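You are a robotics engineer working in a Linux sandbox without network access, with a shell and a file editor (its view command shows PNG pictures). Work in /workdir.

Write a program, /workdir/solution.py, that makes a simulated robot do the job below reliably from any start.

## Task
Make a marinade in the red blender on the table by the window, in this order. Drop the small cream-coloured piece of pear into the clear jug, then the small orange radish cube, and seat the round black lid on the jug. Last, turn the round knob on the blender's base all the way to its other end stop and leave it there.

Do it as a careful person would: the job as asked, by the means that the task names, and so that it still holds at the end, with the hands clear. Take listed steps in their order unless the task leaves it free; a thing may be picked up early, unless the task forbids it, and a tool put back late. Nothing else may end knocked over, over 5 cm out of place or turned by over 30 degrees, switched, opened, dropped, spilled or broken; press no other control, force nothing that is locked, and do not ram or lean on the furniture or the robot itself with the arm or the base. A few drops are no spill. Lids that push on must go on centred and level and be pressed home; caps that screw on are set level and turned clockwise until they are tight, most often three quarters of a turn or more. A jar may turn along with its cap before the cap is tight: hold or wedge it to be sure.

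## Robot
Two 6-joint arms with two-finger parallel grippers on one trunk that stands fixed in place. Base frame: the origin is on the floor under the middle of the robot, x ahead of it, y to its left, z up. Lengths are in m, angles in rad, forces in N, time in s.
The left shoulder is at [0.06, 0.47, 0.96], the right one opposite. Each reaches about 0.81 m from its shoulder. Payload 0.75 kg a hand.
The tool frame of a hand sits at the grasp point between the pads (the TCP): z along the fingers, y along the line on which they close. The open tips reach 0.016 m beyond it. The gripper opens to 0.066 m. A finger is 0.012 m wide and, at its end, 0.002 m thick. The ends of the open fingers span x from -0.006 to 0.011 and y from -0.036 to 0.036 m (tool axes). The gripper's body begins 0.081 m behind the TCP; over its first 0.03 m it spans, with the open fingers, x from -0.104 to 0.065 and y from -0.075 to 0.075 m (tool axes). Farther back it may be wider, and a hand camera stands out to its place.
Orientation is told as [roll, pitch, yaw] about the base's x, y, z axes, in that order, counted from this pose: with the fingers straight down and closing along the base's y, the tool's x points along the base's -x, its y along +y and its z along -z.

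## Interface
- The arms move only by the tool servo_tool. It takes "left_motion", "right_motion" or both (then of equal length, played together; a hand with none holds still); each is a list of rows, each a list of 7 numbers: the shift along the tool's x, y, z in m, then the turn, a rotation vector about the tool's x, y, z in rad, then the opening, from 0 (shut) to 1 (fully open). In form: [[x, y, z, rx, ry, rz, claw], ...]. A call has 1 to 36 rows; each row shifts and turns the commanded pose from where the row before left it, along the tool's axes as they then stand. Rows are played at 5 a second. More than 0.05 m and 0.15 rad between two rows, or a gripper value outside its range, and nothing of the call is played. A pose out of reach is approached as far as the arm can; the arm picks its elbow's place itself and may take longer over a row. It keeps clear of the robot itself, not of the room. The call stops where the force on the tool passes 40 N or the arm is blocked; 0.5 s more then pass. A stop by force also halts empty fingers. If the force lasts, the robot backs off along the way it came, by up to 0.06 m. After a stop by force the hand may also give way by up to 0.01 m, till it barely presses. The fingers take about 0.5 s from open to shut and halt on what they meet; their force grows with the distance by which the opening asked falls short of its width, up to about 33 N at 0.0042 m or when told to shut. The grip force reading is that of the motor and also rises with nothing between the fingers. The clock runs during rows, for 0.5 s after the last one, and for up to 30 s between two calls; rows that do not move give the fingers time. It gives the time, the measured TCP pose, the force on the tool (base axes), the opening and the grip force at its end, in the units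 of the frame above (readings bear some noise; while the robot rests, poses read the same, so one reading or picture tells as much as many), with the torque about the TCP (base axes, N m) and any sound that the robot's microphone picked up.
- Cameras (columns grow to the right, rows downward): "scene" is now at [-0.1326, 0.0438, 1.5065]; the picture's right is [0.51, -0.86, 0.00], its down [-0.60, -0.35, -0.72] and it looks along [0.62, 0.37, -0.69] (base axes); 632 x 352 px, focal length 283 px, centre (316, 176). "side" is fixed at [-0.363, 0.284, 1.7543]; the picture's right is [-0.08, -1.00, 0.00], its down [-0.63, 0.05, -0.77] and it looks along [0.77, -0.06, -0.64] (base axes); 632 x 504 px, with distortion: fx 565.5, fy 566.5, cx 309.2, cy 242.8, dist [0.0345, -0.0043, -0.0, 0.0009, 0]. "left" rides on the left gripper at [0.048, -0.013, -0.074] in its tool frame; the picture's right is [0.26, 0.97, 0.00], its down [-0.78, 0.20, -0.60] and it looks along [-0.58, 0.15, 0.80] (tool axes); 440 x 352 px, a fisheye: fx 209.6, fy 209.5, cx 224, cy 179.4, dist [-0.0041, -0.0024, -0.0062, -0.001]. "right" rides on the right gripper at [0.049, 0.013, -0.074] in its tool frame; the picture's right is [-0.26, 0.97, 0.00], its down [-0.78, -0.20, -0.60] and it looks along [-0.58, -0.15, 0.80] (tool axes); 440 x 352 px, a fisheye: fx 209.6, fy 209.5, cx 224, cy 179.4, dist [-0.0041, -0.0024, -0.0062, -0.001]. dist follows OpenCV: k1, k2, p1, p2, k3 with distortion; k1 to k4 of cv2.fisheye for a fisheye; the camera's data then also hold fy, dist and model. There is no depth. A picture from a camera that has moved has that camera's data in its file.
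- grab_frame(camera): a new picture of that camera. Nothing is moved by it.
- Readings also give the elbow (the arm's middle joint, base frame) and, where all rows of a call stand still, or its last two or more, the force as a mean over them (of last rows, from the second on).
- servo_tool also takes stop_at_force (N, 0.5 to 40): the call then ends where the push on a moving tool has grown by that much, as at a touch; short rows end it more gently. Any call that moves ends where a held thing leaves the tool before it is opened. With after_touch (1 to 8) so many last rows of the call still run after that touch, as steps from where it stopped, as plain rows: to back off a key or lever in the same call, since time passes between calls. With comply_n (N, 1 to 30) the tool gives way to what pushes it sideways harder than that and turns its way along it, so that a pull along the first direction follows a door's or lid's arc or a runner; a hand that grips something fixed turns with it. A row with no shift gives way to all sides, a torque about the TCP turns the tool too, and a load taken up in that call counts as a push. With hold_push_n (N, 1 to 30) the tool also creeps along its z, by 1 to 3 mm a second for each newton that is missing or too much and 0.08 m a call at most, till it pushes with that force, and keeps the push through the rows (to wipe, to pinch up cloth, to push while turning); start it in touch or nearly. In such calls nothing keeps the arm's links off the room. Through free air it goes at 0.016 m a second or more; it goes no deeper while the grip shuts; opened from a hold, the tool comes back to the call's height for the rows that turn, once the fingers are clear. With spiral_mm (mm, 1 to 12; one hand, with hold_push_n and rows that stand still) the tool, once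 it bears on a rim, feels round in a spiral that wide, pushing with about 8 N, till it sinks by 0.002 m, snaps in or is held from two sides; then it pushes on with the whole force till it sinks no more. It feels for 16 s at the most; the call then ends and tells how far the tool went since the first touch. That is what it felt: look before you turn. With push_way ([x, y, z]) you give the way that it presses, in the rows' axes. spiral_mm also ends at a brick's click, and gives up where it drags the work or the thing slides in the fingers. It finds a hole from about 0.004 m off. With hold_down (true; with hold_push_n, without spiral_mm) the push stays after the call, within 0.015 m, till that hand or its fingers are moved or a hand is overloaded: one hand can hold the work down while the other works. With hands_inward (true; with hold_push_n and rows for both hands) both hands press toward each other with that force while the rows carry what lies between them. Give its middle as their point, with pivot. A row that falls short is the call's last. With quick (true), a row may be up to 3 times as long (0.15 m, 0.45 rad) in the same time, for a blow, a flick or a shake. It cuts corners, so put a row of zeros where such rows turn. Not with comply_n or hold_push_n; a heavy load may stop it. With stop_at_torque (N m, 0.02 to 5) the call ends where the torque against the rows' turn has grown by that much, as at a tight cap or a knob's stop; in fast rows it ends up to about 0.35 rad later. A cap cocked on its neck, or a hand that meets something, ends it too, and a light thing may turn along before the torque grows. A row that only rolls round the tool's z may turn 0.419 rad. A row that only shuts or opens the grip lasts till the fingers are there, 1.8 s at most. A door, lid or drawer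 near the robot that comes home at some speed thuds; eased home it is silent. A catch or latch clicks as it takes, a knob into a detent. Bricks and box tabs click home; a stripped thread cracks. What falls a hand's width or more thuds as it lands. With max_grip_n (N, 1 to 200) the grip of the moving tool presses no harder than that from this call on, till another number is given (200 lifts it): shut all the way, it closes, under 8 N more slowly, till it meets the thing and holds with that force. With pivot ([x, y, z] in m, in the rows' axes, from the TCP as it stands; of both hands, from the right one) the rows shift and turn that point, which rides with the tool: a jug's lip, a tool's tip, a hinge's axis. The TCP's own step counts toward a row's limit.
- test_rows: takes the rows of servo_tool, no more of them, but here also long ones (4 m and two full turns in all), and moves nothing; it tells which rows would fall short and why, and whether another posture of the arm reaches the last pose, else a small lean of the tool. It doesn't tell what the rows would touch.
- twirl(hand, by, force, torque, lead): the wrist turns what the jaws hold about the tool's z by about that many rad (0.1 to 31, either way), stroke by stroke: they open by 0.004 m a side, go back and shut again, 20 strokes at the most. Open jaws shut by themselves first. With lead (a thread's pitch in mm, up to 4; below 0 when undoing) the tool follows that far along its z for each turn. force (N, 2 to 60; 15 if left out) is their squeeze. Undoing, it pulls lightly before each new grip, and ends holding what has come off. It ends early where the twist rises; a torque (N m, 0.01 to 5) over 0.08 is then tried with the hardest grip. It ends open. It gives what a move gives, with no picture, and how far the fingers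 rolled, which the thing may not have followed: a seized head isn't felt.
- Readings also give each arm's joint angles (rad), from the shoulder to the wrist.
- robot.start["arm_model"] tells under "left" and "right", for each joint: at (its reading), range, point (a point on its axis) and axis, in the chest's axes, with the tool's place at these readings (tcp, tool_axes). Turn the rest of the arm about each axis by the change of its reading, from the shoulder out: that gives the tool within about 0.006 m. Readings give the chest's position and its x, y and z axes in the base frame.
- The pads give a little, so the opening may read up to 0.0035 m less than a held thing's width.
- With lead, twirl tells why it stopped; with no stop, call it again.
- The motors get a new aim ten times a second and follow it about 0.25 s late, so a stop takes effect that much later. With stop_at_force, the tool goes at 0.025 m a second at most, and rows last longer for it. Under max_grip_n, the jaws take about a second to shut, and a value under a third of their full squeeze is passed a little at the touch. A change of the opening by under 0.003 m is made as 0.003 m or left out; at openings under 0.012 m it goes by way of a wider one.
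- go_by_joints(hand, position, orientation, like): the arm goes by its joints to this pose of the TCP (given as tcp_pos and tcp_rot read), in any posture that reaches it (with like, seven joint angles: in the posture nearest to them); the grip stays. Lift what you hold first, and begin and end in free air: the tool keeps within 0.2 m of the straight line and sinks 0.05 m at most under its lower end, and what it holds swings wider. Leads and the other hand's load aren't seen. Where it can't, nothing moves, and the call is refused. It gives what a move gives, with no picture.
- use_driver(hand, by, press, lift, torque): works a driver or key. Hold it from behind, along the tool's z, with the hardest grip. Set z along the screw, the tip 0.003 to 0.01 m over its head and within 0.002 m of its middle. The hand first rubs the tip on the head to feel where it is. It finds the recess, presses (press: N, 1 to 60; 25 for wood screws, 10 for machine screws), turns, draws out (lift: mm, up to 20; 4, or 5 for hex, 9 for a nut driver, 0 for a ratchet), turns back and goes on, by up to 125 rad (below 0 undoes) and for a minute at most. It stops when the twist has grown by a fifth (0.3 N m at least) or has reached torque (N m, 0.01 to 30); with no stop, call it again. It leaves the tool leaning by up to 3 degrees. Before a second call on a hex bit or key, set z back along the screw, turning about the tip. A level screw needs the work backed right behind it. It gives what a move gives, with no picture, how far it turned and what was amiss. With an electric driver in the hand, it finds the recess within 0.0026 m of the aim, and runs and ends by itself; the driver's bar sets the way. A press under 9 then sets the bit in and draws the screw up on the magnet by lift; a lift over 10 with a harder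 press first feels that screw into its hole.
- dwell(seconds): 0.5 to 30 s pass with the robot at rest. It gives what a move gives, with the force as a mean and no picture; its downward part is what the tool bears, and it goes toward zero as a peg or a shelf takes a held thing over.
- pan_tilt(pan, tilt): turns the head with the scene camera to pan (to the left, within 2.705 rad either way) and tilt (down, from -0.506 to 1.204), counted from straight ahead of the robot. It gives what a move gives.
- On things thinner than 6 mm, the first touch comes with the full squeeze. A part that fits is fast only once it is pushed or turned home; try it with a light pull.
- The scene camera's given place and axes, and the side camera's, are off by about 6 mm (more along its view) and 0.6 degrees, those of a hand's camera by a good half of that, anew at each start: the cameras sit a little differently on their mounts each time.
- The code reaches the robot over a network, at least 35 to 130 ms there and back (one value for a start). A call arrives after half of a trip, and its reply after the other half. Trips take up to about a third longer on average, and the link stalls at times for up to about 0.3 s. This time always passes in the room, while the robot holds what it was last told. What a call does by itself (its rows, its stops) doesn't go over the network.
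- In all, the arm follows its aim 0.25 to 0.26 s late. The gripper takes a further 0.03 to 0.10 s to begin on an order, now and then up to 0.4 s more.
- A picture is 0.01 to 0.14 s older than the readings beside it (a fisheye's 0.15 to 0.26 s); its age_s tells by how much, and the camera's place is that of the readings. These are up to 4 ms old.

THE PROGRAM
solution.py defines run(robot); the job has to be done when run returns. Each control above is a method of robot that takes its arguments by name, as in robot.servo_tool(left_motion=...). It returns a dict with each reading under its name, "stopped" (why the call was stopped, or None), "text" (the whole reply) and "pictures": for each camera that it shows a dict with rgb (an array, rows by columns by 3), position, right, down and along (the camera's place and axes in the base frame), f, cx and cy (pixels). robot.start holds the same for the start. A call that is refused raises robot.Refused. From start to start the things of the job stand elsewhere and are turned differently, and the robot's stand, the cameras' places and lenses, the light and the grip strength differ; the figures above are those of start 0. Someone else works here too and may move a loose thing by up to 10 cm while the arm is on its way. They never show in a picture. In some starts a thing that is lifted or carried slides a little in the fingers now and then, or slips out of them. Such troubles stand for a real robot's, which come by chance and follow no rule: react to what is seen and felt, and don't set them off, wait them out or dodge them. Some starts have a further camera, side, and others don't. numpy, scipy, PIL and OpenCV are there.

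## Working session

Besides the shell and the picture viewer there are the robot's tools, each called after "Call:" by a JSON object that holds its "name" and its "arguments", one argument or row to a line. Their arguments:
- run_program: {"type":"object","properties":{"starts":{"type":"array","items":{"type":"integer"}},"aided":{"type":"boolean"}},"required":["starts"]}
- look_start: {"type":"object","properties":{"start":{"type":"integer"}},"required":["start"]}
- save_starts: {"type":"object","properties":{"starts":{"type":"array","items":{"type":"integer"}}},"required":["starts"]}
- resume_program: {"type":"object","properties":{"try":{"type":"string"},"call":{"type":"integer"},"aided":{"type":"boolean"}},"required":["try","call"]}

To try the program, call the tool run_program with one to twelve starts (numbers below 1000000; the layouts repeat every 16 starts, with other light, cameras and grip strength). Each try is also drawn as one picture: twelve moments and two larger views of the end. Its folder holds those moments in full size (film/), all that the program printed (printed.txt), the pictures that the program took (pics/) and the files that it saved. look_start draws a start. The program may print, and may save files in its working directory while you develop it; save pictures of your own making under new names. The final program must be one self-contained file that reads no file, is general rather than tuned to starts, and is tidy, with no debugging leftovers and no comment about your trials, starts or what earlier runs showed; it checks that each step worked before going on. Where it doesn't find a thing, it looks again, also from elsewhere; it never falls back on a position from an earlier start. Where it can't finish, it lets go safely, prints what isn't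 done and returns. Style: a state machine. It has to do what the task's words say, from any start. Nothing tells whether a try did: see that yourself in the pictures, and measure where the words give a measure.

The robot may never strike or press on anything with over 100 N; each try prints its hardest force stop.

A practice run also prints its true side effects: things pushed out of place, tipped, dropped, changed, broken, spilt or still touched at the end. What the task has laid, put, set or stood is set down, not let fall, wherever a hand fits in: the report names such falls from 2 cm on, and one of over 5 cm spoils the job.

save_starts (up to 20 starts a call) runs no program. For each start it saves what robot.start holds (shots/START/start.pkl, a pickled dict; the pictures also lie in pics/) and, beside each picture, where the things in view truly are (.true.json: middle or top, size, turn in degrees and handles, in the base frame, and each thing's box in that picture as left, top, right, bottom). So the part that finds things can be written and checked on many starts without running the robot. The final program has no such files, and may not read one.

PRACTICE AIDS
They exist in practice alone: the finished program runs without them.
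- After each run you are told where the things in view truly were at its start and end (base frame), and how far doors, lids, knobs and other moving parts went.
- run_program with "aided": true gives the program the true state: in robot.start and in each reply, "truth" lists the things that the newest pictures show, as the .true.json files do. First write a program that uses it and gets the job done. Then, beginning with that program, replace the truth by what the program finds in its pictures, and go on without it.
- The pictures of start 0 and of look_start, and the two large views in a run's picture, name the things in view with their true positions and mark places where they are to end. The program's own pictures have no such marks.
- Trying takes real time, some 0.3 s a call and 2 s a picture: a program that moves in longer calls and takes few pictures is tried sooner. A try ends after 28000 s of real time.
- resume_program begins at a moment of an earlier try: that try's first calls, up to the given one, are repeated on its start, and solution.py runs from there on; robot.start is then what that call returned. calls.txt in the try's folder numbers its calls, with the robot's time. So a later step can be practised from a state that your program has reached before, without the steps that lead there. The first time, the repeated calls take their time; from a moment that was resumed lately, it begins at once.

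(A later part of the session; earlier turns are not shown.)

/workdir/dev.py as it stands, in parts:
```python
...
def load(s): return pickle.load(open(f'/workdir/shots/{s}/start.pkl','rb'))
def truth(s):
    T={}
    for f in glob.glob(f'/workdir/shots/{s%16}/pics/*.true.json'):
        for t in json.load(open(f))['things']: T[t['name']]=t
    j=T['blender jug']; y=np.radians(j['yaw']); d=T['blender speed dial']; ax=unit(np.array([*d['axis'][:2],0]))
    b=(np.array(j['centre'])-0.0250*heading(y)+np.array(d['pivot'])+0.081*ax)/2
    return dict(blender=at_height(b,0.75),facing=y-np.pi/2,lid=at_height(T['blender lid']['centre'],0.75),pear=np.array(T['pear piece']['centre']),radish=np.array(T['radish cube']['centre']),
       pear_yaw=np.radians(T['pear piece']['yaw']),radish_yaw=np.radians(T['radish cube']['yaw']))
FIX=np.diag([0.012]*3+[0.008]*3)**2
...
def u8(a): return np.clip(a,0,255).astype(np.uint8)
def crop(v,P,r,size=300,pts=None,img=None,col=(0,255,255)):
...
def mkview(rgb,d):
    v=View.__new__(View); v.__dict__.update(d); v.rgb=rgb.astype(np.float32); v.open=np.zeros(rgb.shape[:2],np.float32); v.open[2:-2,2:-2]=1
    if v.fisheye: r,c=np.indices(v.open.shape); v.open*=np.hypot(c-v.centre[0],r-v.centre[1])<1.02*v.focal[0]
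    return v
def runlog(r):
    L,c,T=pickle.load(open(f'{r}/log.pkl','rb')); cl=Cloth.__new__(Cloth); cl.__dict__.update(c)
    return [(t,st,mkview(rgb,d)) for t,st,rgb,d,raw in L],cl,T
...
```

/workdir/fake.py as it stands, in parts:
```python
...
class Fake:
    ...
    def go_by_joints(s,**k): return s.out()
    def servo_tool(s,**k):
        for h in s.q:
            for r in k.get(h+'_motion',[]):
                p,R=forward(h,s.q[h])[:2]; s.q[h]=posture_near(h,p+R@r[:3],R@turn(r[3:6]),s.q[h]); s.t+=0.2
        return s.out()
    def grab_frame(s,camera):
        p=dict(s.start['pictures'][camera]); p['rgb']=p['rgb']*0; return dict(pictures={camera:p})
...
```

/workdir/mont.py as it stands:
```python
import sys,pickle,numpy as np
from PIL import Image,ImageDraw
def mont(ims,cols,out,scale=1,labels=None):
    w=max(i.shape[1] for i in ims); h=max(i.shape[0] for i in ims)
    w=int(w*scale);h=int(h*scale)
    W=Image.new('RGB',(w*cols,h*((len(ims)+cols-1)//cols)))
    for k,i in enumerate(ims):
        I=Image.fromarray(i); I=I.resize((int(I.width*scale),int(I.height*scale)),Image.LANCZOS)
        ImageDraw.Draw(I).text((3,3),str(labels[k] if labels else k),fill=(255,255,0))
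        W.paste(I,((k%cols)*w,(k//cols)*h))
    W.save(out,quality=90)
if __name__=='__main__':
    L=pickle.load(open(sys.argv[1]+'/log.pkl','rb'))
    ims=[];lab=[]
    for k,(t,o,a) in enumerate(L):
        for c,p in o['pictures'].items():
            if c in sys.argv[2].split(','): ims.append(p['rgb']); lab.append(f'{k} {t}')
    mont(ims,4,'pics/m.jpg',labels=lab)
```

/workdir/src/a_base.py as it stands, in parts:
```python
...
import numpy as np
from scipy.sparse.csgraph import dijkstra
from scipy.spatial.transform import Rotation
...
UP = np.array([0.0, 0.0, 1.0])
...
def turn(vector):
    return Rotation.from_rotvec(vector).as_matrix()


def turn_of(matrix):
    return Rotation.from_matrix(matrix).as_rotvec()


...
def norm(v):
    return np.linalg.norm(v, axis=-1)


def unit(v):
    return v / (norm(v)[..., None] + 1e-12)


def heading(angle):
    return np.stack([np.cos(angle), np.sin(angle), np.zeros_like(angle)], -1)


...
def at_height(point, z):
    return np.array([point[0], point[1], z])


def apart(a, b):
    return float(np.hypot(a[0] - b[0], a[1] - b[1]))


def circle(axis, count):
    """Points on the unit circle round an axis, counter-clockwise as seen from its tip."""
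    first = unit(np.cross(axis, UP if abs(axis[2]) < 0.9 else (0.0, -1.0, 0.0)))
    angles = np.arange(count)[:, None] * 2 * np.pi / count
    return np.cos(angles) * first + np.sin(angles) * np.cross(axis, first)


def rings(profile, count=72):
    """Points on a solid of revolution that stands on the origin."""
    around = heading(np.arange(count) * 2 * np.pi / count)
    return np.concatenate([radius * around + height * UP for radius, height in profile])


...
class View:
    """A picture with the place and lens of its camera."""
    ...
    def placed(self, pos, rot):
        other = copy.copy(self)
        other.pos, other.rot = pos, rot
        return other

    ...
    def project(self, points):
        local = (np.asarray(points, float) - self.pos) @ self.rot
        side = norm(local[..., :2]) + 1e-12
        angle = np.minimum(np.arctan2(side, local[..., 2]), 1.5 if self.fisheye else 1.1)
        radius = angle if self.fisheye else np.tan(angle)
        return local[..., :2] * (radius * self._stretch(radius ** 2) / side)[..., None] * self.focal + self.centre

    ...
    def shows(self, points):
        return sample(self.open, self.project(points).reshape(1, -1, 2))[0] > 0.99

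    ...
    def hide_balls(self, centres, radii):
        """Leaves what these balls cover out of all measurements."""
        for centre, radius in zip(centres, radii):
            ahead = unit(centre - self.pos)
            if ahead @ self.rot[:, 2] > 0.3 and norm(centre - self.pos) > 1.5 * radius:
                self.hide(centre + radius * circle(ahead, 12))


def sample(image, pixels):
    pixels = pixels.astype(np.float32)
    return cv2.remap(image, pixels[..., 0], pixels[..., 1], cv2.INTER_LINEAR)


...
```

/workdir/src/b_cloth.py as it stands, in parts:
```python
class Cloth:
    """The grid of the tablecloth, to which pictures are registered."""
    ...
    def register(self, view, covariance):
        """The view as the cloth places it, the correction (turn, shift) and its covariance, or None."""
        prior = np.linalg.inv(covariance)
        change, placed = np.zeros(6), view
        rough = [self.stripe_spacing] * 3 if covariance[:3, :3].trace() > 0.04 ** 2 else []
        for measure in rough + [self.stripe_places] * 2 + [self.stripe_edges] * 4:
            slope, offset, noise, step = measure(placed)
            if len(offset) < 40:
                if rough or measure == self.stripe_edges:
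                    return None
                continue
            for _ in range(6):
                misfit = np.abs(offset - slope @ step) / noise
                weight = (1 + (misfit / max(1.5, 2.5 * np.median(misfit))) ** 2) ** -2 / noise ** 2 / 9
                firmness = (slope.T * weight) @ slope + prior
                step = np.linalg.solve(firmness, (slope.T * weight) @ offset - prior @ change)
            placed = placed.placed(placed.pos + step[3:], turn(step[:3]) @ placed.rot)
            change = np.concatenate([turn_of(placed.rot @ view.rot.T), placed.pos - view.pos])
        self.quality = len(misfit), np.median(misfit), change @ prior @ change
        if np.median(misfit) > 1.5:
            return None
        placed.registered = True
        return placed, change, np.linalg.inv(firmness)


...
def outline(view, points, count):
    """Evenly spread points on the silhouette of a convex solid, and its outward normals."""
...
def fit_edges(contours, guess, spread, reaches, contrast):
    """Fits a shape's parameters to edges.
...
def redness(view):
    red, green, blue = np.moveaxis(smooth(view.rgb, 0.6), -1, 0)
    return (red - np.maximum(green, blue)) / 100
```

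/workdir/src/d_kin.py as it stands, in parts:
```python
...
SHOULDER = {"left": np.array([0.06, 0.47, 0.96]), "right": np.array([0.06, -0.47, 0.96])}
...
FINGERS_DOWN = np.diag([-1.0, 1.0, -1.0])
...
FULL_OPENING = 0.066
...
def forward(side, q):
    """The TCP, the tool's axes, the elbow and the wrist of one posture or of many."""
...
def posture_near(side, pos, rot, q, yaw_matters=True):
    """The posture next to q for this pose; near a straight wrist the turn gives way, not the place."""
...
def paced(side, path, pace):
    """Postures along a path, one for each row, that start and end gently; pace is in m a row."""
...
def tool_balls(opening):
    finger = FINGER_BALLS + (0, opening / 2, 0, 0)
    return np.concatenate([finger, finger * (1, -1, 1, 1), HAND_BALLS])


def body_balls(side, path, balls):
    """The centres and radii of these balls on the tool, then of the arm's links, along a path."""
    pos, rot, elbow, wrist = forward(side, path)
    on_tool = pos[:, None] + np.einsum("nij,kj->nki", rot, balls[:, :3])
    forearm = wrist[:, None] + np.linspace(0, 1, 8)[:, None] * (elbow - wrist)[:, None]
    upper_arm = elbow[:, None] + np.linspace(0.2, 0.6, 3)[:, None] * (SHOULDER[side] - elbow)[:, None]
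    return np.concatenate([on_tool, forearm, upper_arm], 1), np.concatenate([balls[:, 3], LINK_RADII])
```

```bash
cd /workdir && cat > src/e_arm.py <<'EOF'


# ---------------------------------------------------------------------------------------------
# An arm with soft joints, whose errors are learned from its camera
# ---------------------------------------------------------------------------------------------
class Arm:
    """Postures and poses are true ones in the cloth's frame, unless called reading or command."""

    # Reading less command after a joint has moved backward and forward, and its growth with the reach.
    LAG = np.array([[0.003, 0.009, 0.004, 0.002, 0.005, 0.003], [-0.003, -0.007, -0.007, -0.002, -0.002, -0.003]])
    SAG = np.array([[0.0, 0.097, 0.025, 0.0, 0.0, 0.0], [0.0, 0.031, 0.017, 0.0, 0.0, 0.0]])
    # The errors: the joints' zeros, the arm's place, the camera's place and turn on the hand.
    ZERO, PLACE, MOUNT, MOUNT_TURN = np.s_[0:6], np.s_[6:9], np.s_[9:12], np.s_[12:15]
    SPREAD = np.array([0.013, 0.008, 0.008, 0.045, 0.04, 0.05, 0.009, 0.007, 0.002] + [0.004] * 3 + [0.005] * 3)
    WOBBLE = np.diag([0.002] * 3 + [0.0007] * 3) ** 2
    FAST, SLOW, CREEP = 0.03, 0.012, 0.005

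    def __init__(self, robot, side):
        self.robot, self.side = robot, side
        self.errors, self.doubt = np.zeros(15), np.diag(self.SPREAD ** 2)
        self.sightings = []
        self.lag, self.way = self.LAG.copy(), np.zeros(6, int)
        self.command = self.mount = None
        self.note(robot.start)
        self.claw = min(1.0, self.width / FULL_OPENING)
        self.load = np.zeros((0, 4))
        self.rest = self.reading.copy()

    def note(self, reply):
        angles = np.array(reply[self.side + "_joint angles"])[[0, 1, 3, 4, 5, 6]]
        mirror = -1 if self.side == "left" else 1
        rot = Rotation.from_euler("xyz", reply[self.side + "_tcp_rot"]).as_matrix() @ FINGERS_DOWN
        self.reading = posture_near(self.side, np.array(reply[self.side + "_tcp_pos"]), rot,
                                    angles * (mirror, 1, 1, mirror, 1, mirror))
        self.width = reply[self.side + "_grip_width"]
        self.reply = reply

    def posture(self):
        return self.reading + self.errors[self.ZERO]

    def pose(self, posture=None):
        pos, rot = forward(self.side, self.posture() if posture is None else posture)[:2]
        return pos + self.errors[self.PLACE], rot

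    def postures(self, pos, rot):
        return postures(self.side, pos - self.errors[self.PLACE], rot)

    def posture_for(self, pos, rot, near=None, yaw_matters=True):
        near = self.posture() if near is None else near
        return posture_near(self.side, pos - self.errors[self.PLACE], rot, near, yaw_matters)

    def balls(self, path=None, opening=None):
        """The balls that cover the fingers, the hand, its load and the links, along a path."""
        on_tool = np.concatenate([tool_balls(self.width if opening is None else opening), self.load])
        centres, radii = body_balls(self.side, self.posture()[None] if path is None else path, on_tool)
        return centres + self.errors[self.PLACE], radii

    # -- seeing -------------------------------------------------------------------------------
    def camera(self, reading, errors):
        pos, rot = forward(self.side, reading + errors[self.ZERO])[:2]
        return (pos + errors[self.PLACE] + rot @ (self.mount[0] + errors[self.MOUNT]),
                rot @ turn(errors[self.MOUNT_TURN]) @ self.mount[1])

    def picture(self):
        """The hand camera's view from where the arm is thought to be."""
        view = View(self.robot.grab_frame(camera=self.side)["pictures"][self.side])
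        if self.mount is None:
            pos, rot = forward(self.side, self.reading)[:2]
            self.mount = (view.pos - pos) @ rot, rot.T @ view.rot
        return view.placed(*self.camera(self.reading, self.errors))

    def register(self, view, cloth):
        """The view as the cloth places it, if that shows, with its covariance; else None."""
        moved = [self.camera(self.reading, self.errors + 1e-5 * e) for e in np.eye(15)]
        slope = np.array([np.append(turn_of(rot @ view.rot.T), pos - view.pos) for pos, rot in moved]).T / 1e-5
        expected = slope @ self.doubt @ slope.T + np.diag([0.015] * 3 + [0.006] * 3) ** 2
        return cloth.register(view, expected)

    def learn(self, view, covariance):
        """Fits the arm's errors to all the places where its camera has been found, this one included."""
        self.sightings.append((self.reading, view.pos, view.rot, np.linalg.inv(np.linalg.cholesky(covariance + self.WOBBLE))))
        readings, places, axes, scales = map(np.array, zip(*self.sightings))

        def misfit(errors):
            pos, rot = self.camera(readings, errors)
            miss = np.hstack([turn_of(axes @ rot.transpose(0, 2, 1)), places - pos])
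            return np.append(np.einsum("nij,nj->ni", scales, miss), errors / self.SPREAD)

        fit = least_squares(misfit, self.errors, x_scale=self.SPREAD, loss="soft_l1", f_scale=2.0)
        self.errors, self.doubt = fit.x, np.linalg.inv(fit.jac.T @ fit.jac)

    # -- moving -------------------------------------------------------------------------------
    def leading(self, reading):
        """The command that leaves the joints at this reading, given the way that each has come."""
        pos, _, elbow, wrist = forward(self.side, reading)
        reach = (0.4 * elbow + 0.33 * wrist + 0.27 * pos - SHOULDER[self.side]) @ heading(reading[0])
        return reading - (self.lag + reach * self.SAG)[self.way, np.arange(6)]

    def synchronise(self):
        """Makes the commanded pose a known one, by a move to where the arm is."""
        command = self.leading(self.reading)
        pos, rot = forward(self.side, command)[:2]
        angles = Rotation.from_matrix(rot @ FINGERS_DOWN).as_euler("xyz")
        self.note(self.robot.go_by_joints(hand=self.side, position=pos.tolist(), orientation=angles.tolist(),
                                          like=list(self.reply[self.side + "_joint angles"])))
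        self.command = command

    def play(self, rows, **options):
        for first in range(0, len(rows), 36):
            self.note(self.robot.servo_tool(**{self.side + "_motion": rows[first:first + 36]}, **options))
            if self.reply["stopped"]:
                return False
        return True

    def rows(self, commands):
        """The rows that take the commanded pose through these postures."""
        rows = []
        for first, last in zip(commands, commands[1:]):
            for count in itertools.count(1):
                pos, rot = forward(self.side, np.linspace(first, last, count + 1))[:2]
                shift = np.einsum("nij,ni->nj", rot[:-1], np.diff(pos, axis=0))
                swing = turn_of(rot[:-1].transpose(0, 2, 1) @ rot[1:])
                if norm(shift).max() < 0.048 and norm(swing).max() < 0.145:
                    break
            rows += np.hstack([shift, swing, np.full((count, 1), self.claw)]).tolist()
        return rows

    def follow(self, path, pace, free=True, **options):
        """Takes the joints along a path, leading each by its friction. False if it was stopped."""
        joints = np.arange(6)
        if self.command is None:
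            self.command = self.leading(self.reading)
        aim, moved, commands = self.reading, np.zeros(6, bool), [self.command]
        for reading in paced(self.side, np.vstack([aim, path - self.errors[self.ZERO]]), pace):
            ahead = (reading - aim) * (2 * self.way - 1)
            going = (ahead > np.where(moved, 0, 0.001)) | (ahead < -0.002)
            self.way = np.where(going, reading > aim, self.way).astype(int)
            aim = np.where(going, reading, aim)
            moved |= going
            commands.append(np.where(moved, self.leading(aim), self.command))
        done = self.play(self.rows(commands), **options)
        self.command = commands[-1] if done else None
        if done and free:
            miss = moved * np.clip(self.reading - aim, -0.012, 0.012)
            self.lag[self.way, joints] += 0.6 * miss
            self.lag[1 - self.way, joints] += 0.2 * miss
        return done

    def line(self, pos, rot=None, yaw_matters=True):
        """The path on which the TCP goes straight to a pose."""
        here, axes = self.pose()
        swing = np.zeros(3) if rot is None else turn_of(rot @ axes.T)
        path = [self.posture()]
        for share in np.linspace(0, 1, 2 + int(norm(pos - here) / 0.02 + norm(swing) / 0.1))[1:]:
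            path.append(self.posture_for(here + share * (pos - here), turn(share * swing) @ axes, path[-1], yaw_matters))
        return np.array(path)

    def settle(self, goal, within=0.0015, tries=3):
        """Takes up what a move has left of the way to a posture."""
        for _ in range(tries):
            (here, axes), (pos, rot) = self.pose(), self.pose(goal)
            if norm(pos - here) < within and norm(turn_of(rot @ axes.T)) < 12 * within:
                break
            if not self.follow(goal[None], self.SLOW):
                return False
        return True

    def wait(self, rows=2):
        self.play([[0.0] * 6 + [self.claw]] * rows)

    def grip(self, opening, force=None):
        """Sets the fingers' opening (m) and gives them the time to get there."""
        self.claw = float(np.clip(opening / FULL_OPENING, 0, 1))
        self.play([[0.0] * 6 + [self.claw]] * 3, **({"max_grip_n": force} if force else {}))
        return self.width
EOF
python3 - <<'EOF'
s=open('src/a_base.py').read()
s=s.replace("from scipy.sparse","from scipy.optimize import least_squares\nfrom scipy.sparse")
open('src/a_base.py','w').write(s)
s=open('src/b_cloth.py').read()
s=s.replace('''        self.quality = len(misfit), np.median(misfit), change @ prior @ change
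        if np.median(misfit) > 1.5:''','''        if np.median(misfit) > 1.5 or change @ prior @ change > 25:''').replace("return placed, change, np.linalg.inv(firmness)","return placed, np.linalg.inv(firmness)").replace("the correction (turn, shift) and its covariance, or None","and the covariance of its turn and shift; or None")
open('src/b_cloth.py','w').write(s)
EOF
cat > mkdata.py <<'EOF'
# re-register all collected pictures with the batch arm model -> /tmp/data.pkl
from fake import *
DATA={}
for r in sorted(glob.glob('runs/00[78]_*')):
    n=int(r.split('start')[1]); L,cl,T=runlog(r); rob=Fake(n); A={s:Arm(rob,s) for s in('left','right')}
    sc=View(load(n)['pictures']['scene']); sc=cl.register(sc,FIX*2)[0]
    V=[]
    for t,st,v in L:
        a=A[st['side']]; a.reading=st['reading']; a.mount=st['mount']; a.width=st['width']
        raw=v.placed(*a.camera(a.reading,a.errors)); c,rad=a.balls(); raw.hide_balls(c[0,:12],rad[:12]); raw.registered=False
        f=a.register(raw,cl)
        if f: a.learn(*f); print(r[9:],t,((f[0].pos-raw.pos)*1000).round(0),end=' | ') if norm(f[0].pos-raw.pos)>0.006 and len(a.sightings)>1 else 0
        V.append((t,st,raw,f))
    out=[]
    for t,st,raw,f in V:
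        a=A[st['side']]; v=raw.placed(*a.camera(st['reading'],a.errors)); v.registered=bool(f)
        out.append((t,u8(v.rgb),v.open>0.5,{k:x for k,x in v.__dict__.items() if k not in('rgb','open')}))
    out.append(('scene',u8(sc.rgb),sc.open>0.5,{k:x for k,x in sc.__dict__.items() if k not in('rgb','open')}))
    DATA[n]=(cl.__dict__,out,T); print(n,(A['left'].errors*1000).round(0))
pickle.dump(DATA,open('/workdir/data.pkl','wb'))
EOF
cat >> dev.py <<'EOF'
def data():
    for n,(c,out,T) in pickle.load(open('/workdir/data.pkl','rb')).items():
        cl=Cloth.__new__(Cloth); cl.__dict__.update(c); V={}
        for t,rgb,op,d in out: V[t]=mkview(rgb,d); V[t].open=op.astype(np.float32)
        yield n,cl,V,truth(n)
EOF
python3 mkdata.py
```

```text
1 [  2.   3.  -1.  26. -13.  40.  -4.   5.   0.  -0.   3.  -1.  -0.   3.   0.]
12 [ -7.  -3.   3. -19.  25.  20.  13.  -5.  -1.  -1.  -1.   3.   4.  -3.   0.]
15 [-1. -0.  0. 48. 12. 30. -2.  2. -0.  1. -0. -0. -1.  0.  0.]
6 [ 12.  -4.   2. -61.  12.   8.  13.   5.  -1.   3.  -0.   1.  -5.  -2.   0.]
10 [ 18.  -6.   0. -48.   4.  -0.  -7.   6.  -2.   5.   3.  -6.   1.  -2.  -0.]
start11 radish cube near [-7. -8. -3.] | 11 [ 15. -10.   0. -64.  46.  44.   9.   1.  -2.  -1.   6.   4.   6.  -2.   0.]
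start13 pear piece near [11. 11. -1.] | start13 radish cube high [8. 2. 2.] | 13 [10. -4.  4. -9. 72. 85. 17.  2. -0. -1. -2.  6.  0.  1.  1.]
14 [-17.  -0.  -1.  38.  -0.  11.   7.  -7.  -1.   1.  -2.  -3.  -1.  -4.   0.]
16 [  1.  -8.   0.  -1. -25. -70. -10.   5.  -3.   1.   7.   0.   6.   3.  -1.]
start18 drop [ 2.  6. -3.] | 18 [-12.   3.  -5.  26.  35. -57.   3.   0.  -1.   1.  -1.   1.   3.  -4.  -0.]
24 [  8.  -2.   1. -13.   8.  19.   5.   0.  -0.   7.  -1.  -4.  -1.   3.   0.]
start3 drop [ 5. -4. -1.] | 3 [  8.  -4.  -0. -21.  -6.  22.  -5.   5.  -1.   1.   1.  -3.  -0.   0.   0.]
4 [-22.   1.  -1. 101. -18.  -2. -17.  -7.  -0.   5.   0.  -2.  -0.  -7.  -0.]
start5 pear piece near [ 5. -6.  1.] | 5 [-14.   6. -10.  34.  44.  73.   8.  -8.  -1.   1.   2.  -0.   4.   4.   0.]
7 [ 14.  -9.   6. -43. -40.  51. -11.   7.  -1.   5.   5.  -2.   6.   4.   0.]
9 [ -2.  -5.   2. -15. -11. -15.  -3.  -1.  -1.   5.   0.  -5.   3.  -1.  -0.]
```

```bash
cd /workdir && cat t_prof.py; cat > t_base.py <<'EOF'
from dev import *
import dev
PROF=np.array([(0.080,0.002),(0.0815,0.006),(0.0845,0.012),(0.0845,0.025),(0.0835,0.04),(0.082,0.06),(0.0804,0.08),(0.0789,0.10),(0.0745,0.115),(0.0675,0.13),(0.058,0.142)])
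def fitbase(views,g):
    ims=[redness(v) for v in views]; B=rings(PROF)
    def cont(x):
        for v,im in zip(views,ims):
            P,N=outline(v,B+(x[0],x[1],0.75),120); yield v,im,P,N,np.tile(np.eye(3)[:2],(len(P),1,1))
    return fit_edges(cont,g[:2],[0.02,0.02],[0.015,0.008,0.004,0.003],0.12)
if __name__=='__main__':
    ims=[];lab=[];B={}
    for n,cl,V,T in data():
        x,c,a=fitbase([v for t,v in V.items() if t not in('drop',)],T['blender']); B[n]=at_height(x,0.75)
        s=''
        for t in ('scene','observer','dial 0.10','dial 0.05'):
            if t in V: y,c2,a2=fitbase([V[t]],B[n]); s+=' %s %s %.2f'%(t,((y-x)*1000).round(1),a2)
        print(n,((x-T['blender'][:2])*1000).round(1),round(a,2),s)
        f=heading(T['facing']); side=np.cross(UP,f)
        if 'dial 0.05' in V and len(ims)<12:
            g=np.linspace(-0.06,0.06,360); P=B[n]+0.082*f+0.085*UP+g[None,:,None]*side-g[:,None,None]*(UP-0.06*f)
            im=u8(255*(sample(V['dial 0.05'].rgb,V['dial 0.05'].project(P))/255)**0.7).copy()
            for r in (0.017,0.035): cv2.circle(im,(180,180),int(r*3000),(0,255,255),1)
            ims.append(im); lab.append(n)
    pickle.dump(B,open('/tmp/B.pkl','wb'))
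    mont(ims,4,'pics/m.jpg',labels=lab)
EOF
python3 t_base.py
```

```text
from dev import *
data=[]
for s in range(40):
    cl,V,T=reg(s); data.append((s,cl,V,T))
    if len(V)<2: print(s,'missing',list(V))
prof=BASE_PROFILE.copy()
def cont(views,prof,b,withprof=False):
    out=[]
    for v in views:
        P,N=outline(v,rings(prof)+at_height(b,0.75),90); k=P[:,2]<0.75+0.128; P=P[k];N=N[k]
        sl=np.tile(np.eye(3)[:2],(len(P),1,1))
        if withprof:
            w=np.stack([np.interp(P[:,2]-0.75,prof[:,1],e) for e in np.eye(len(prof))],-1)
            sl=w[:,:,None]*unit((P-at_height(b,0.75))*[1,1,0])[:,None]
        out.append((v,redness(v),P,N,sl))
    return out
for it in range(3):
    B=[]
    for s,cl,V,T in data:
        b,C,q=fit_edges(lambda b:cont(V.values(),prof,b),T['blender'][:2],[0.02]*2,[0.02,0.01,0.005,0.003],0.15); B.append(b)
    def allc(r):
        p=np.c_[r,prof[:,1]]; return sum([cont([V['side']],p,b,True) for (s,cl,V,T),b in zip(data,B) if 'side' in V],[])
    r,C,q=fit_edges(allc,prof[:,0],[0.003]*len(prof),[0.006,0.004,0.003],0.15); prof[:,0]=r; print(r,q)
ims=[]
for (s,cl,V,T),b in zip(data,B):
    bs=[fit_edges(lambda b:cont([v],prof,b),b,[0.02]*2,[0.01,0.005,0.003],0.15) for v in V.values()]
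    F=turn(T['facing']*UP)[:2,:2]
    cc=(b-cl.origin[:2])@F/CHECK
    print(s,'err',((b-T['blender'][:2])*1000).round(1),'scene/side-both',[((x[0]-b)*1000).round(1).tolist()+[round(x[2],2)] for x in bs],'in cloth mm',((cc%1)*CHECK*1000).round(1),round(np.degrees(wrap(4*(cl.angle-T['facing']))/4),1))
    if s in(0,3,6,13,9,15):
        for v in V.values(): ims.append(crop(v,at_height(b,0.84),0.13,450,cont([v],prof,b)[0][2]))
mont(ims,4,'pics/m.jpg')
1 [ 4.1 10.9] 0.43  scene [3.8 1. ] 0.62 observer [-0.4  1. ] 0.53 dial 0.10 [1.7 0.3] 0.43 dial 0.05 [6.8 1.7] 0.38
12 [  9.  -10.4] 0.5  scene [2.1 2.2] 0.55 observer [0.3 4.4] 0.49 dial 0.10 [ 1.3 -0.2] 0.53
15 [8.2 4.5] 0.44  scene [ 2.9 -2.1] 0.53 observer [ 2.3 -4.2] 0.49 dial 0.10 [-0.9 -0.2] 0.52 dial 0.05 [ 0.6 -5.2] 0.42
6 [ 8.4 -3.6] 0.33  scene [ 2.6 -0.8] 0.51 observer [0.2 0.2] 0.43 dial 0.10 [ 0.3 -0.3] 0.42 dial 0.05 [ 4.  -8.4] 0.36
10 [-4.   5.1] 0.4  scene [1.6 0.3] 0.59 observer [-0.1  0.7] 0.45 dial 0.10 [ 1.2 -0.2] 0.39 dial 0.05 [ 1.9 -0.2] 0.28
11 [-0.1 -2.4] 0.37  scene [2.3 0.1] 0.57 observer [-1.3 -0.1] 0.47 dial 0.10 [ 1.3 -0.5] 0.51 dial 0.05 [5.9 0.6] 0.39
13 [5.  5.2] 0.41  scene [1.9 0.5] 0.58 observer [0.3 1.4] 0.39 dial 0.10 [ 1.4 -0.1] 0.51 dial 0.05 [-5.7 -2.8] 0.40
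14 [ 6.1 -8.1] 0.44  scene [2.  0.9] 0.68 observer [1.2 0.9] 0.38 dial 0.10 [ 2.3 -0.1] 0.48 dial 0.05 [8.5 2.1] 0.37
16 [-2.8  7.8] 0.41  scene [2.  0.4] 0.67 observer [0.  0.2] 0.39 dial 0.10 [ 0.7 -0.2] 0.51 dial 0.05 [5.5 3. ] 0.30
18 [-3.  -0.5] 0.39  scene [1.2 1.3] 0.59 observer [-0.6  2.4] 0.39 dial 0.10 [0.8 0.3] 0.56 dial 0.05 [ 1.  -0.1] 0.39
24 [5.7 1.9] 0.38  scene [2.7 0.7] 0.55 observer [-0.6  1.1] 0.48 dial 0.10 [1.1 0.1] 0.44 dial 0.05 [5.9 3. ] 0.28
3 [-0.9  6.4] 0.28  scene [0.7 0.8] 0.58 observer [-0.6 -1.1] 0.39 dial 0.10 [-0.8  0.9] 0.21 dial 0.05 [-5.9 -1.7] 0.26
4 [-7.9  0.4] 0.42  scene [1.3 0.8] 0.60 observer [-0.   1.6] 0.48 dial 0.10 [ 1.8 -0.1] 0.47 dial 0.05 [ 9.3 -3.7] 0.33
5 [ 1.7 -7.8] 0.41  scene [ 1.4 -0.3] 0.59 observer [0.3 1. ] 0.43 dial 0.10 [1.9 0.1] 0.41 dial 0.05 [ 7.3 -0.2] 0.35
7 [-2.3  5.8] 0.33  scene [ 1.7 -0.2] 0.41 observer [-0.2  0.6] 0.37 dial 0.10 [ 0.4 -0.1] 0.50 dial 0.05 [7.1 1.8] 0.32
9 [-1.8 -4.3] 0.35  scene [ 1.7 -0.1] 0.54 observer [-0.4  1.2] 0.43 dial 0.10 [0.5 0. ] 0.47 dial 0.05 [-0.3  0.1] 0.26
```

View /workdir/pics/m.jpg

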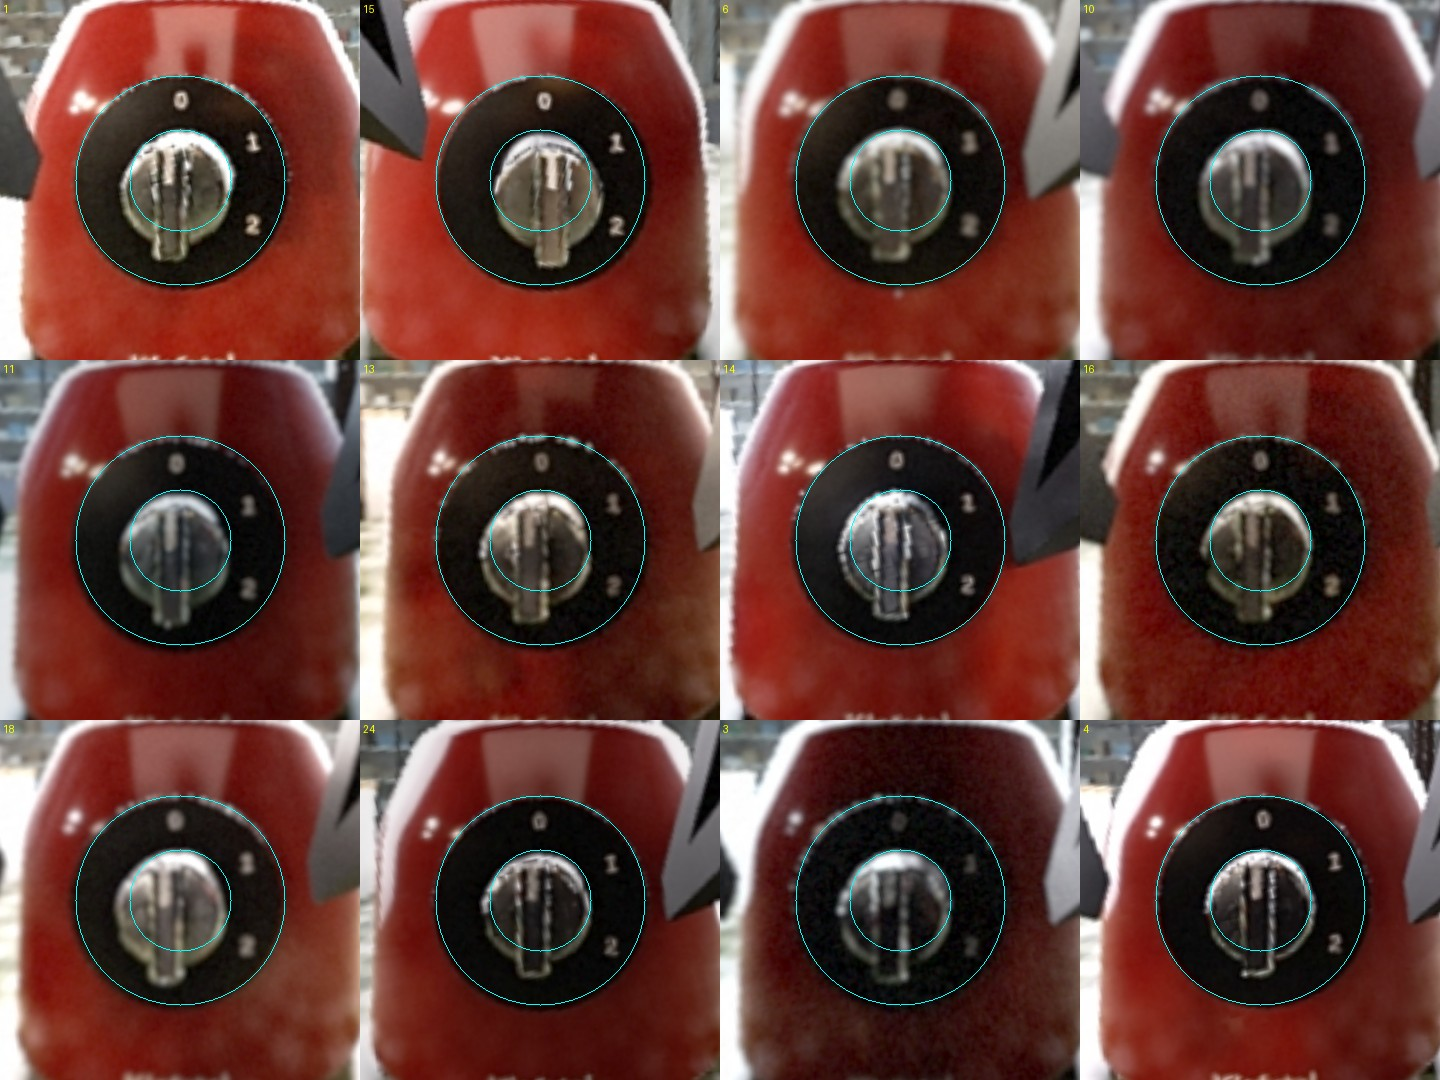

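```bash
cd /workdir && cat > t_geo.py <<'EOF'
from dev import *
B=pickle.load(open('/tmp/B.pkl','rb'))
D={n:(cl,V,T) for n,cl,V,T in data()}
def plane(v,O,ex,ey,xr,yr,res,step,gam=0.7):
    gx=np.arange(xr[0],xr[1],res); gy=np.arange(yr[1],yr[0],-res)
    P=O+gx[None,:,None]*ex+gy[:,None,None]*ey
    im=u8(255*(np.maximum(cv2.remap(v.rgb,*np.moveaxis(v.project(P).astype(np.float32),-1,0),cv2.INTER_CUBIC),0)/255)**gam).copy()
    for x in np.arange(np.ceil(xr[0]/step)*step,xr[1],step):
        c=int(round((x-xr[0])/res)); im[::6,min(c,im.shape[1]-1)]=(0,255,255); cv2.putText(im,'%d'%round(x*1000),(c-8,im.shape[0]-4),0,0.35,(0,255,0))
    for y in np.arange(np.ceil(yr[0]/step)*step,yr[1],step):
        c=int(round((yr[1]-y)/res)); im[min(c,im.shape[0]-1),::6]=(0,255,255); cv2.putText(im,'%d'%round(y*1000),(1,c+4),0,0.35,(0,255,0))
    return im
if __name__=='__main__':
  C=[]
  for n,(cl,V,T) in D.items():
    f=heading(T['facing']); d=B[n]+0.092*f+0.085*UP
    for t,v in V.items():
        r=unit(d-v.pos)
        if v.shows(d[None])[0] and v.registered: C.append((abs(r@f)+3*norm(d-v.pos),n,t))
  ims=[];lab=[]
  for c,n,t in sorted(C)[:8]:
    cl,V,T=D[n]; v=V[t]; f=heading(T['facing']); d=B[n]+0.092*f+0.085*UP; ax=unit(f+0.06*UP); ey=unit(np.cross(d-v.pos,ax))
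    ims.append(plane(v,d-0.092*ax,ax,ey,(0.06,0.13),(-0.045,0.045),0.0002,0.01)); lab.append((n,t,round(unit(d-v.pos)@f,2),ey.round(1)))
  mont(ims,4,'pics/m.jpg',labels=lab)
  ims=[];lab=[]
  for n,t in [(1,'dial 0.10'),(4,'dial 0.10'),(1,'dial 0.05'),(15,'observer'),(1,'observer'),(1,'scene'),(12,'scene')]:
    cl,V,T=D[n]; v=V[t]; ex=unit(np.cross(B[n]-v.pos,UP))
    ims.append(plane(v,B[n],ex,UP,(-0.1,0.1),(0.1,0.42),0.0005,0.02)); lab.append((n,t,round(v.pos[2]-0.75,2),round(apart(v.pos,B[n]),2)))
  mont(ims,4,'pics/m2.jpg',labels=lab)
EOF
python3 t_geo.py
```

```text
(no output)
```

View /workdir/pics/m.jpg

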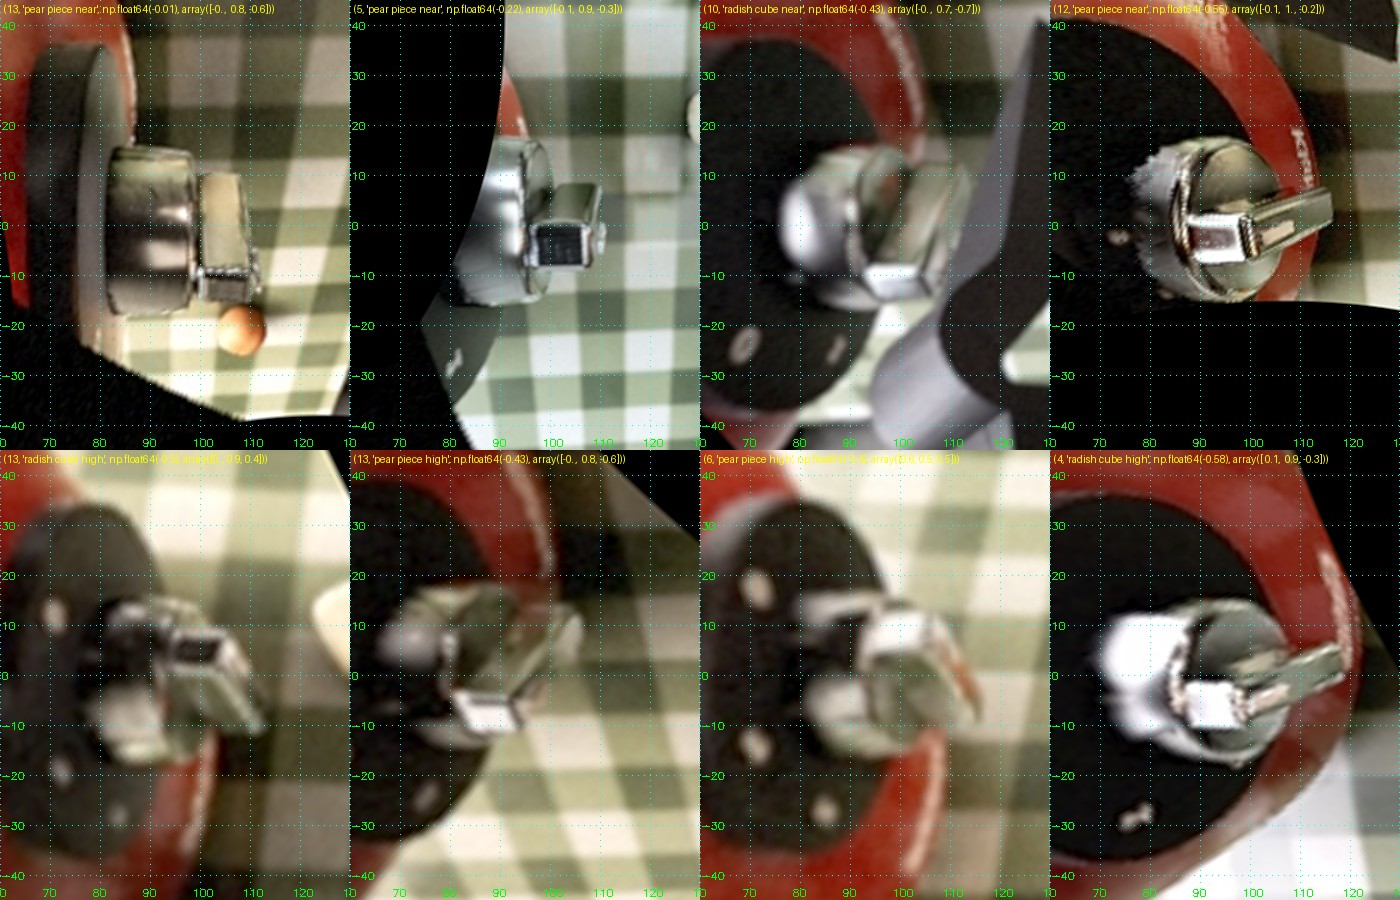

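View /workdir/pics/m2.jpg

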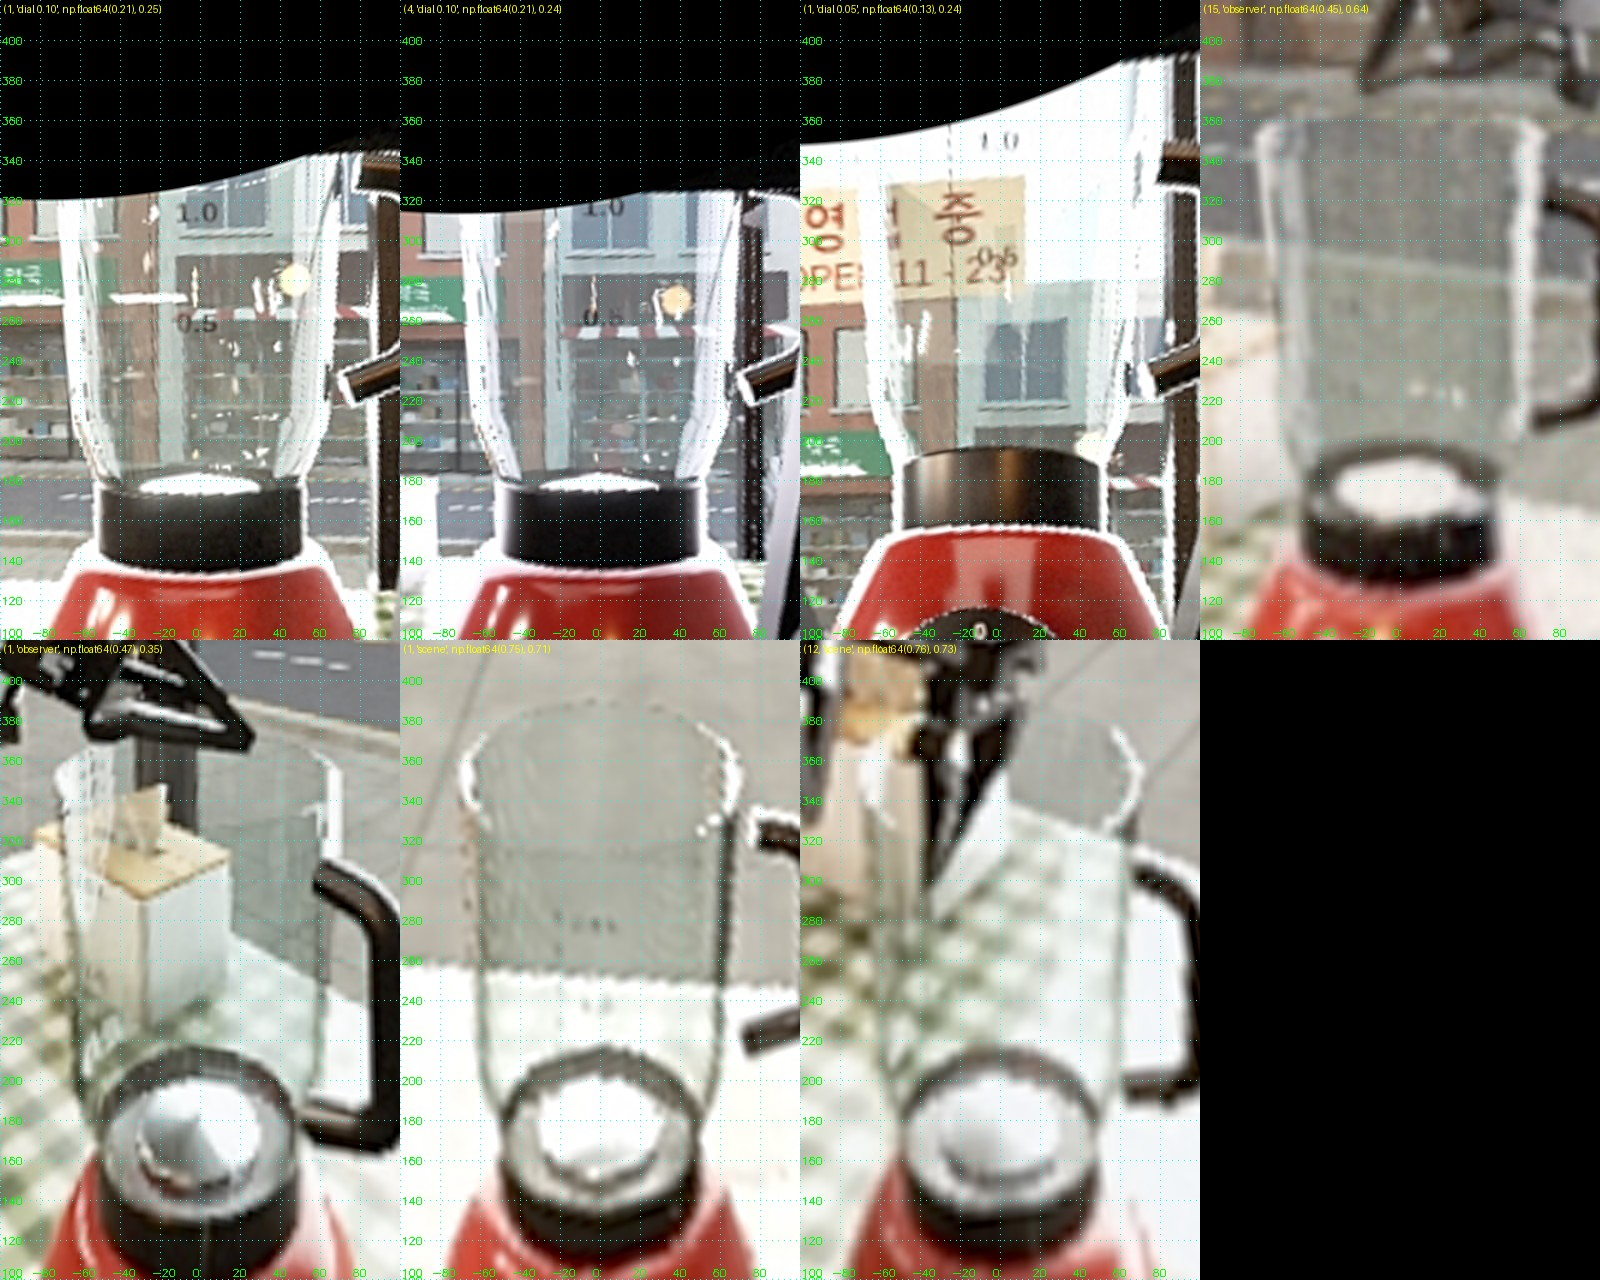

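```bash
cd /workdir
cat > t_geo2.py <<'EOF'
from t_geo import *
ims=[];lab=[]
for n,t in [(1,'dial 0.05'),(1,'dial 0.10'),(3,'pear piece near'),(4,'pear piece near'),(15,'dial 0.05'),(12,'lid near'),(1,'lid high'),(1,'scene')]:
    cl,V,T=D[n]; v=V[t]; L=T['lid']+B[n]-T['blender']; ex=unit(np.cross(L-v.pos,UP))
    ims.append(plane(v,L,ex,UP,(-0.09,0.09),(-0.05,0.08),0.0004,0.01)); lab.append((n,t,round(v.pos[2]-0.75,2),round(apart(v.pos,L),2)))
mont(ims,4,'pics/m.jpg',labels=lab)
ims=[];lab=[]
for n,(cl,V,T) in D.items():
    o=B[n]-T['blender']
    for t,k in (('scene','pear'),('scene','radish'),('pear piece near','pear'),('radish cube near','radish'),('dial 0.10','pear'),('observer','pear')):
        ims.append(crop(V[t],T[k]+o,0.06,150)); lab.append(n)
mont(ims,12,'pics/m2.jpg',labels=lab)
EOF
python3 t_geo2.py
```

```text
(no output)
```

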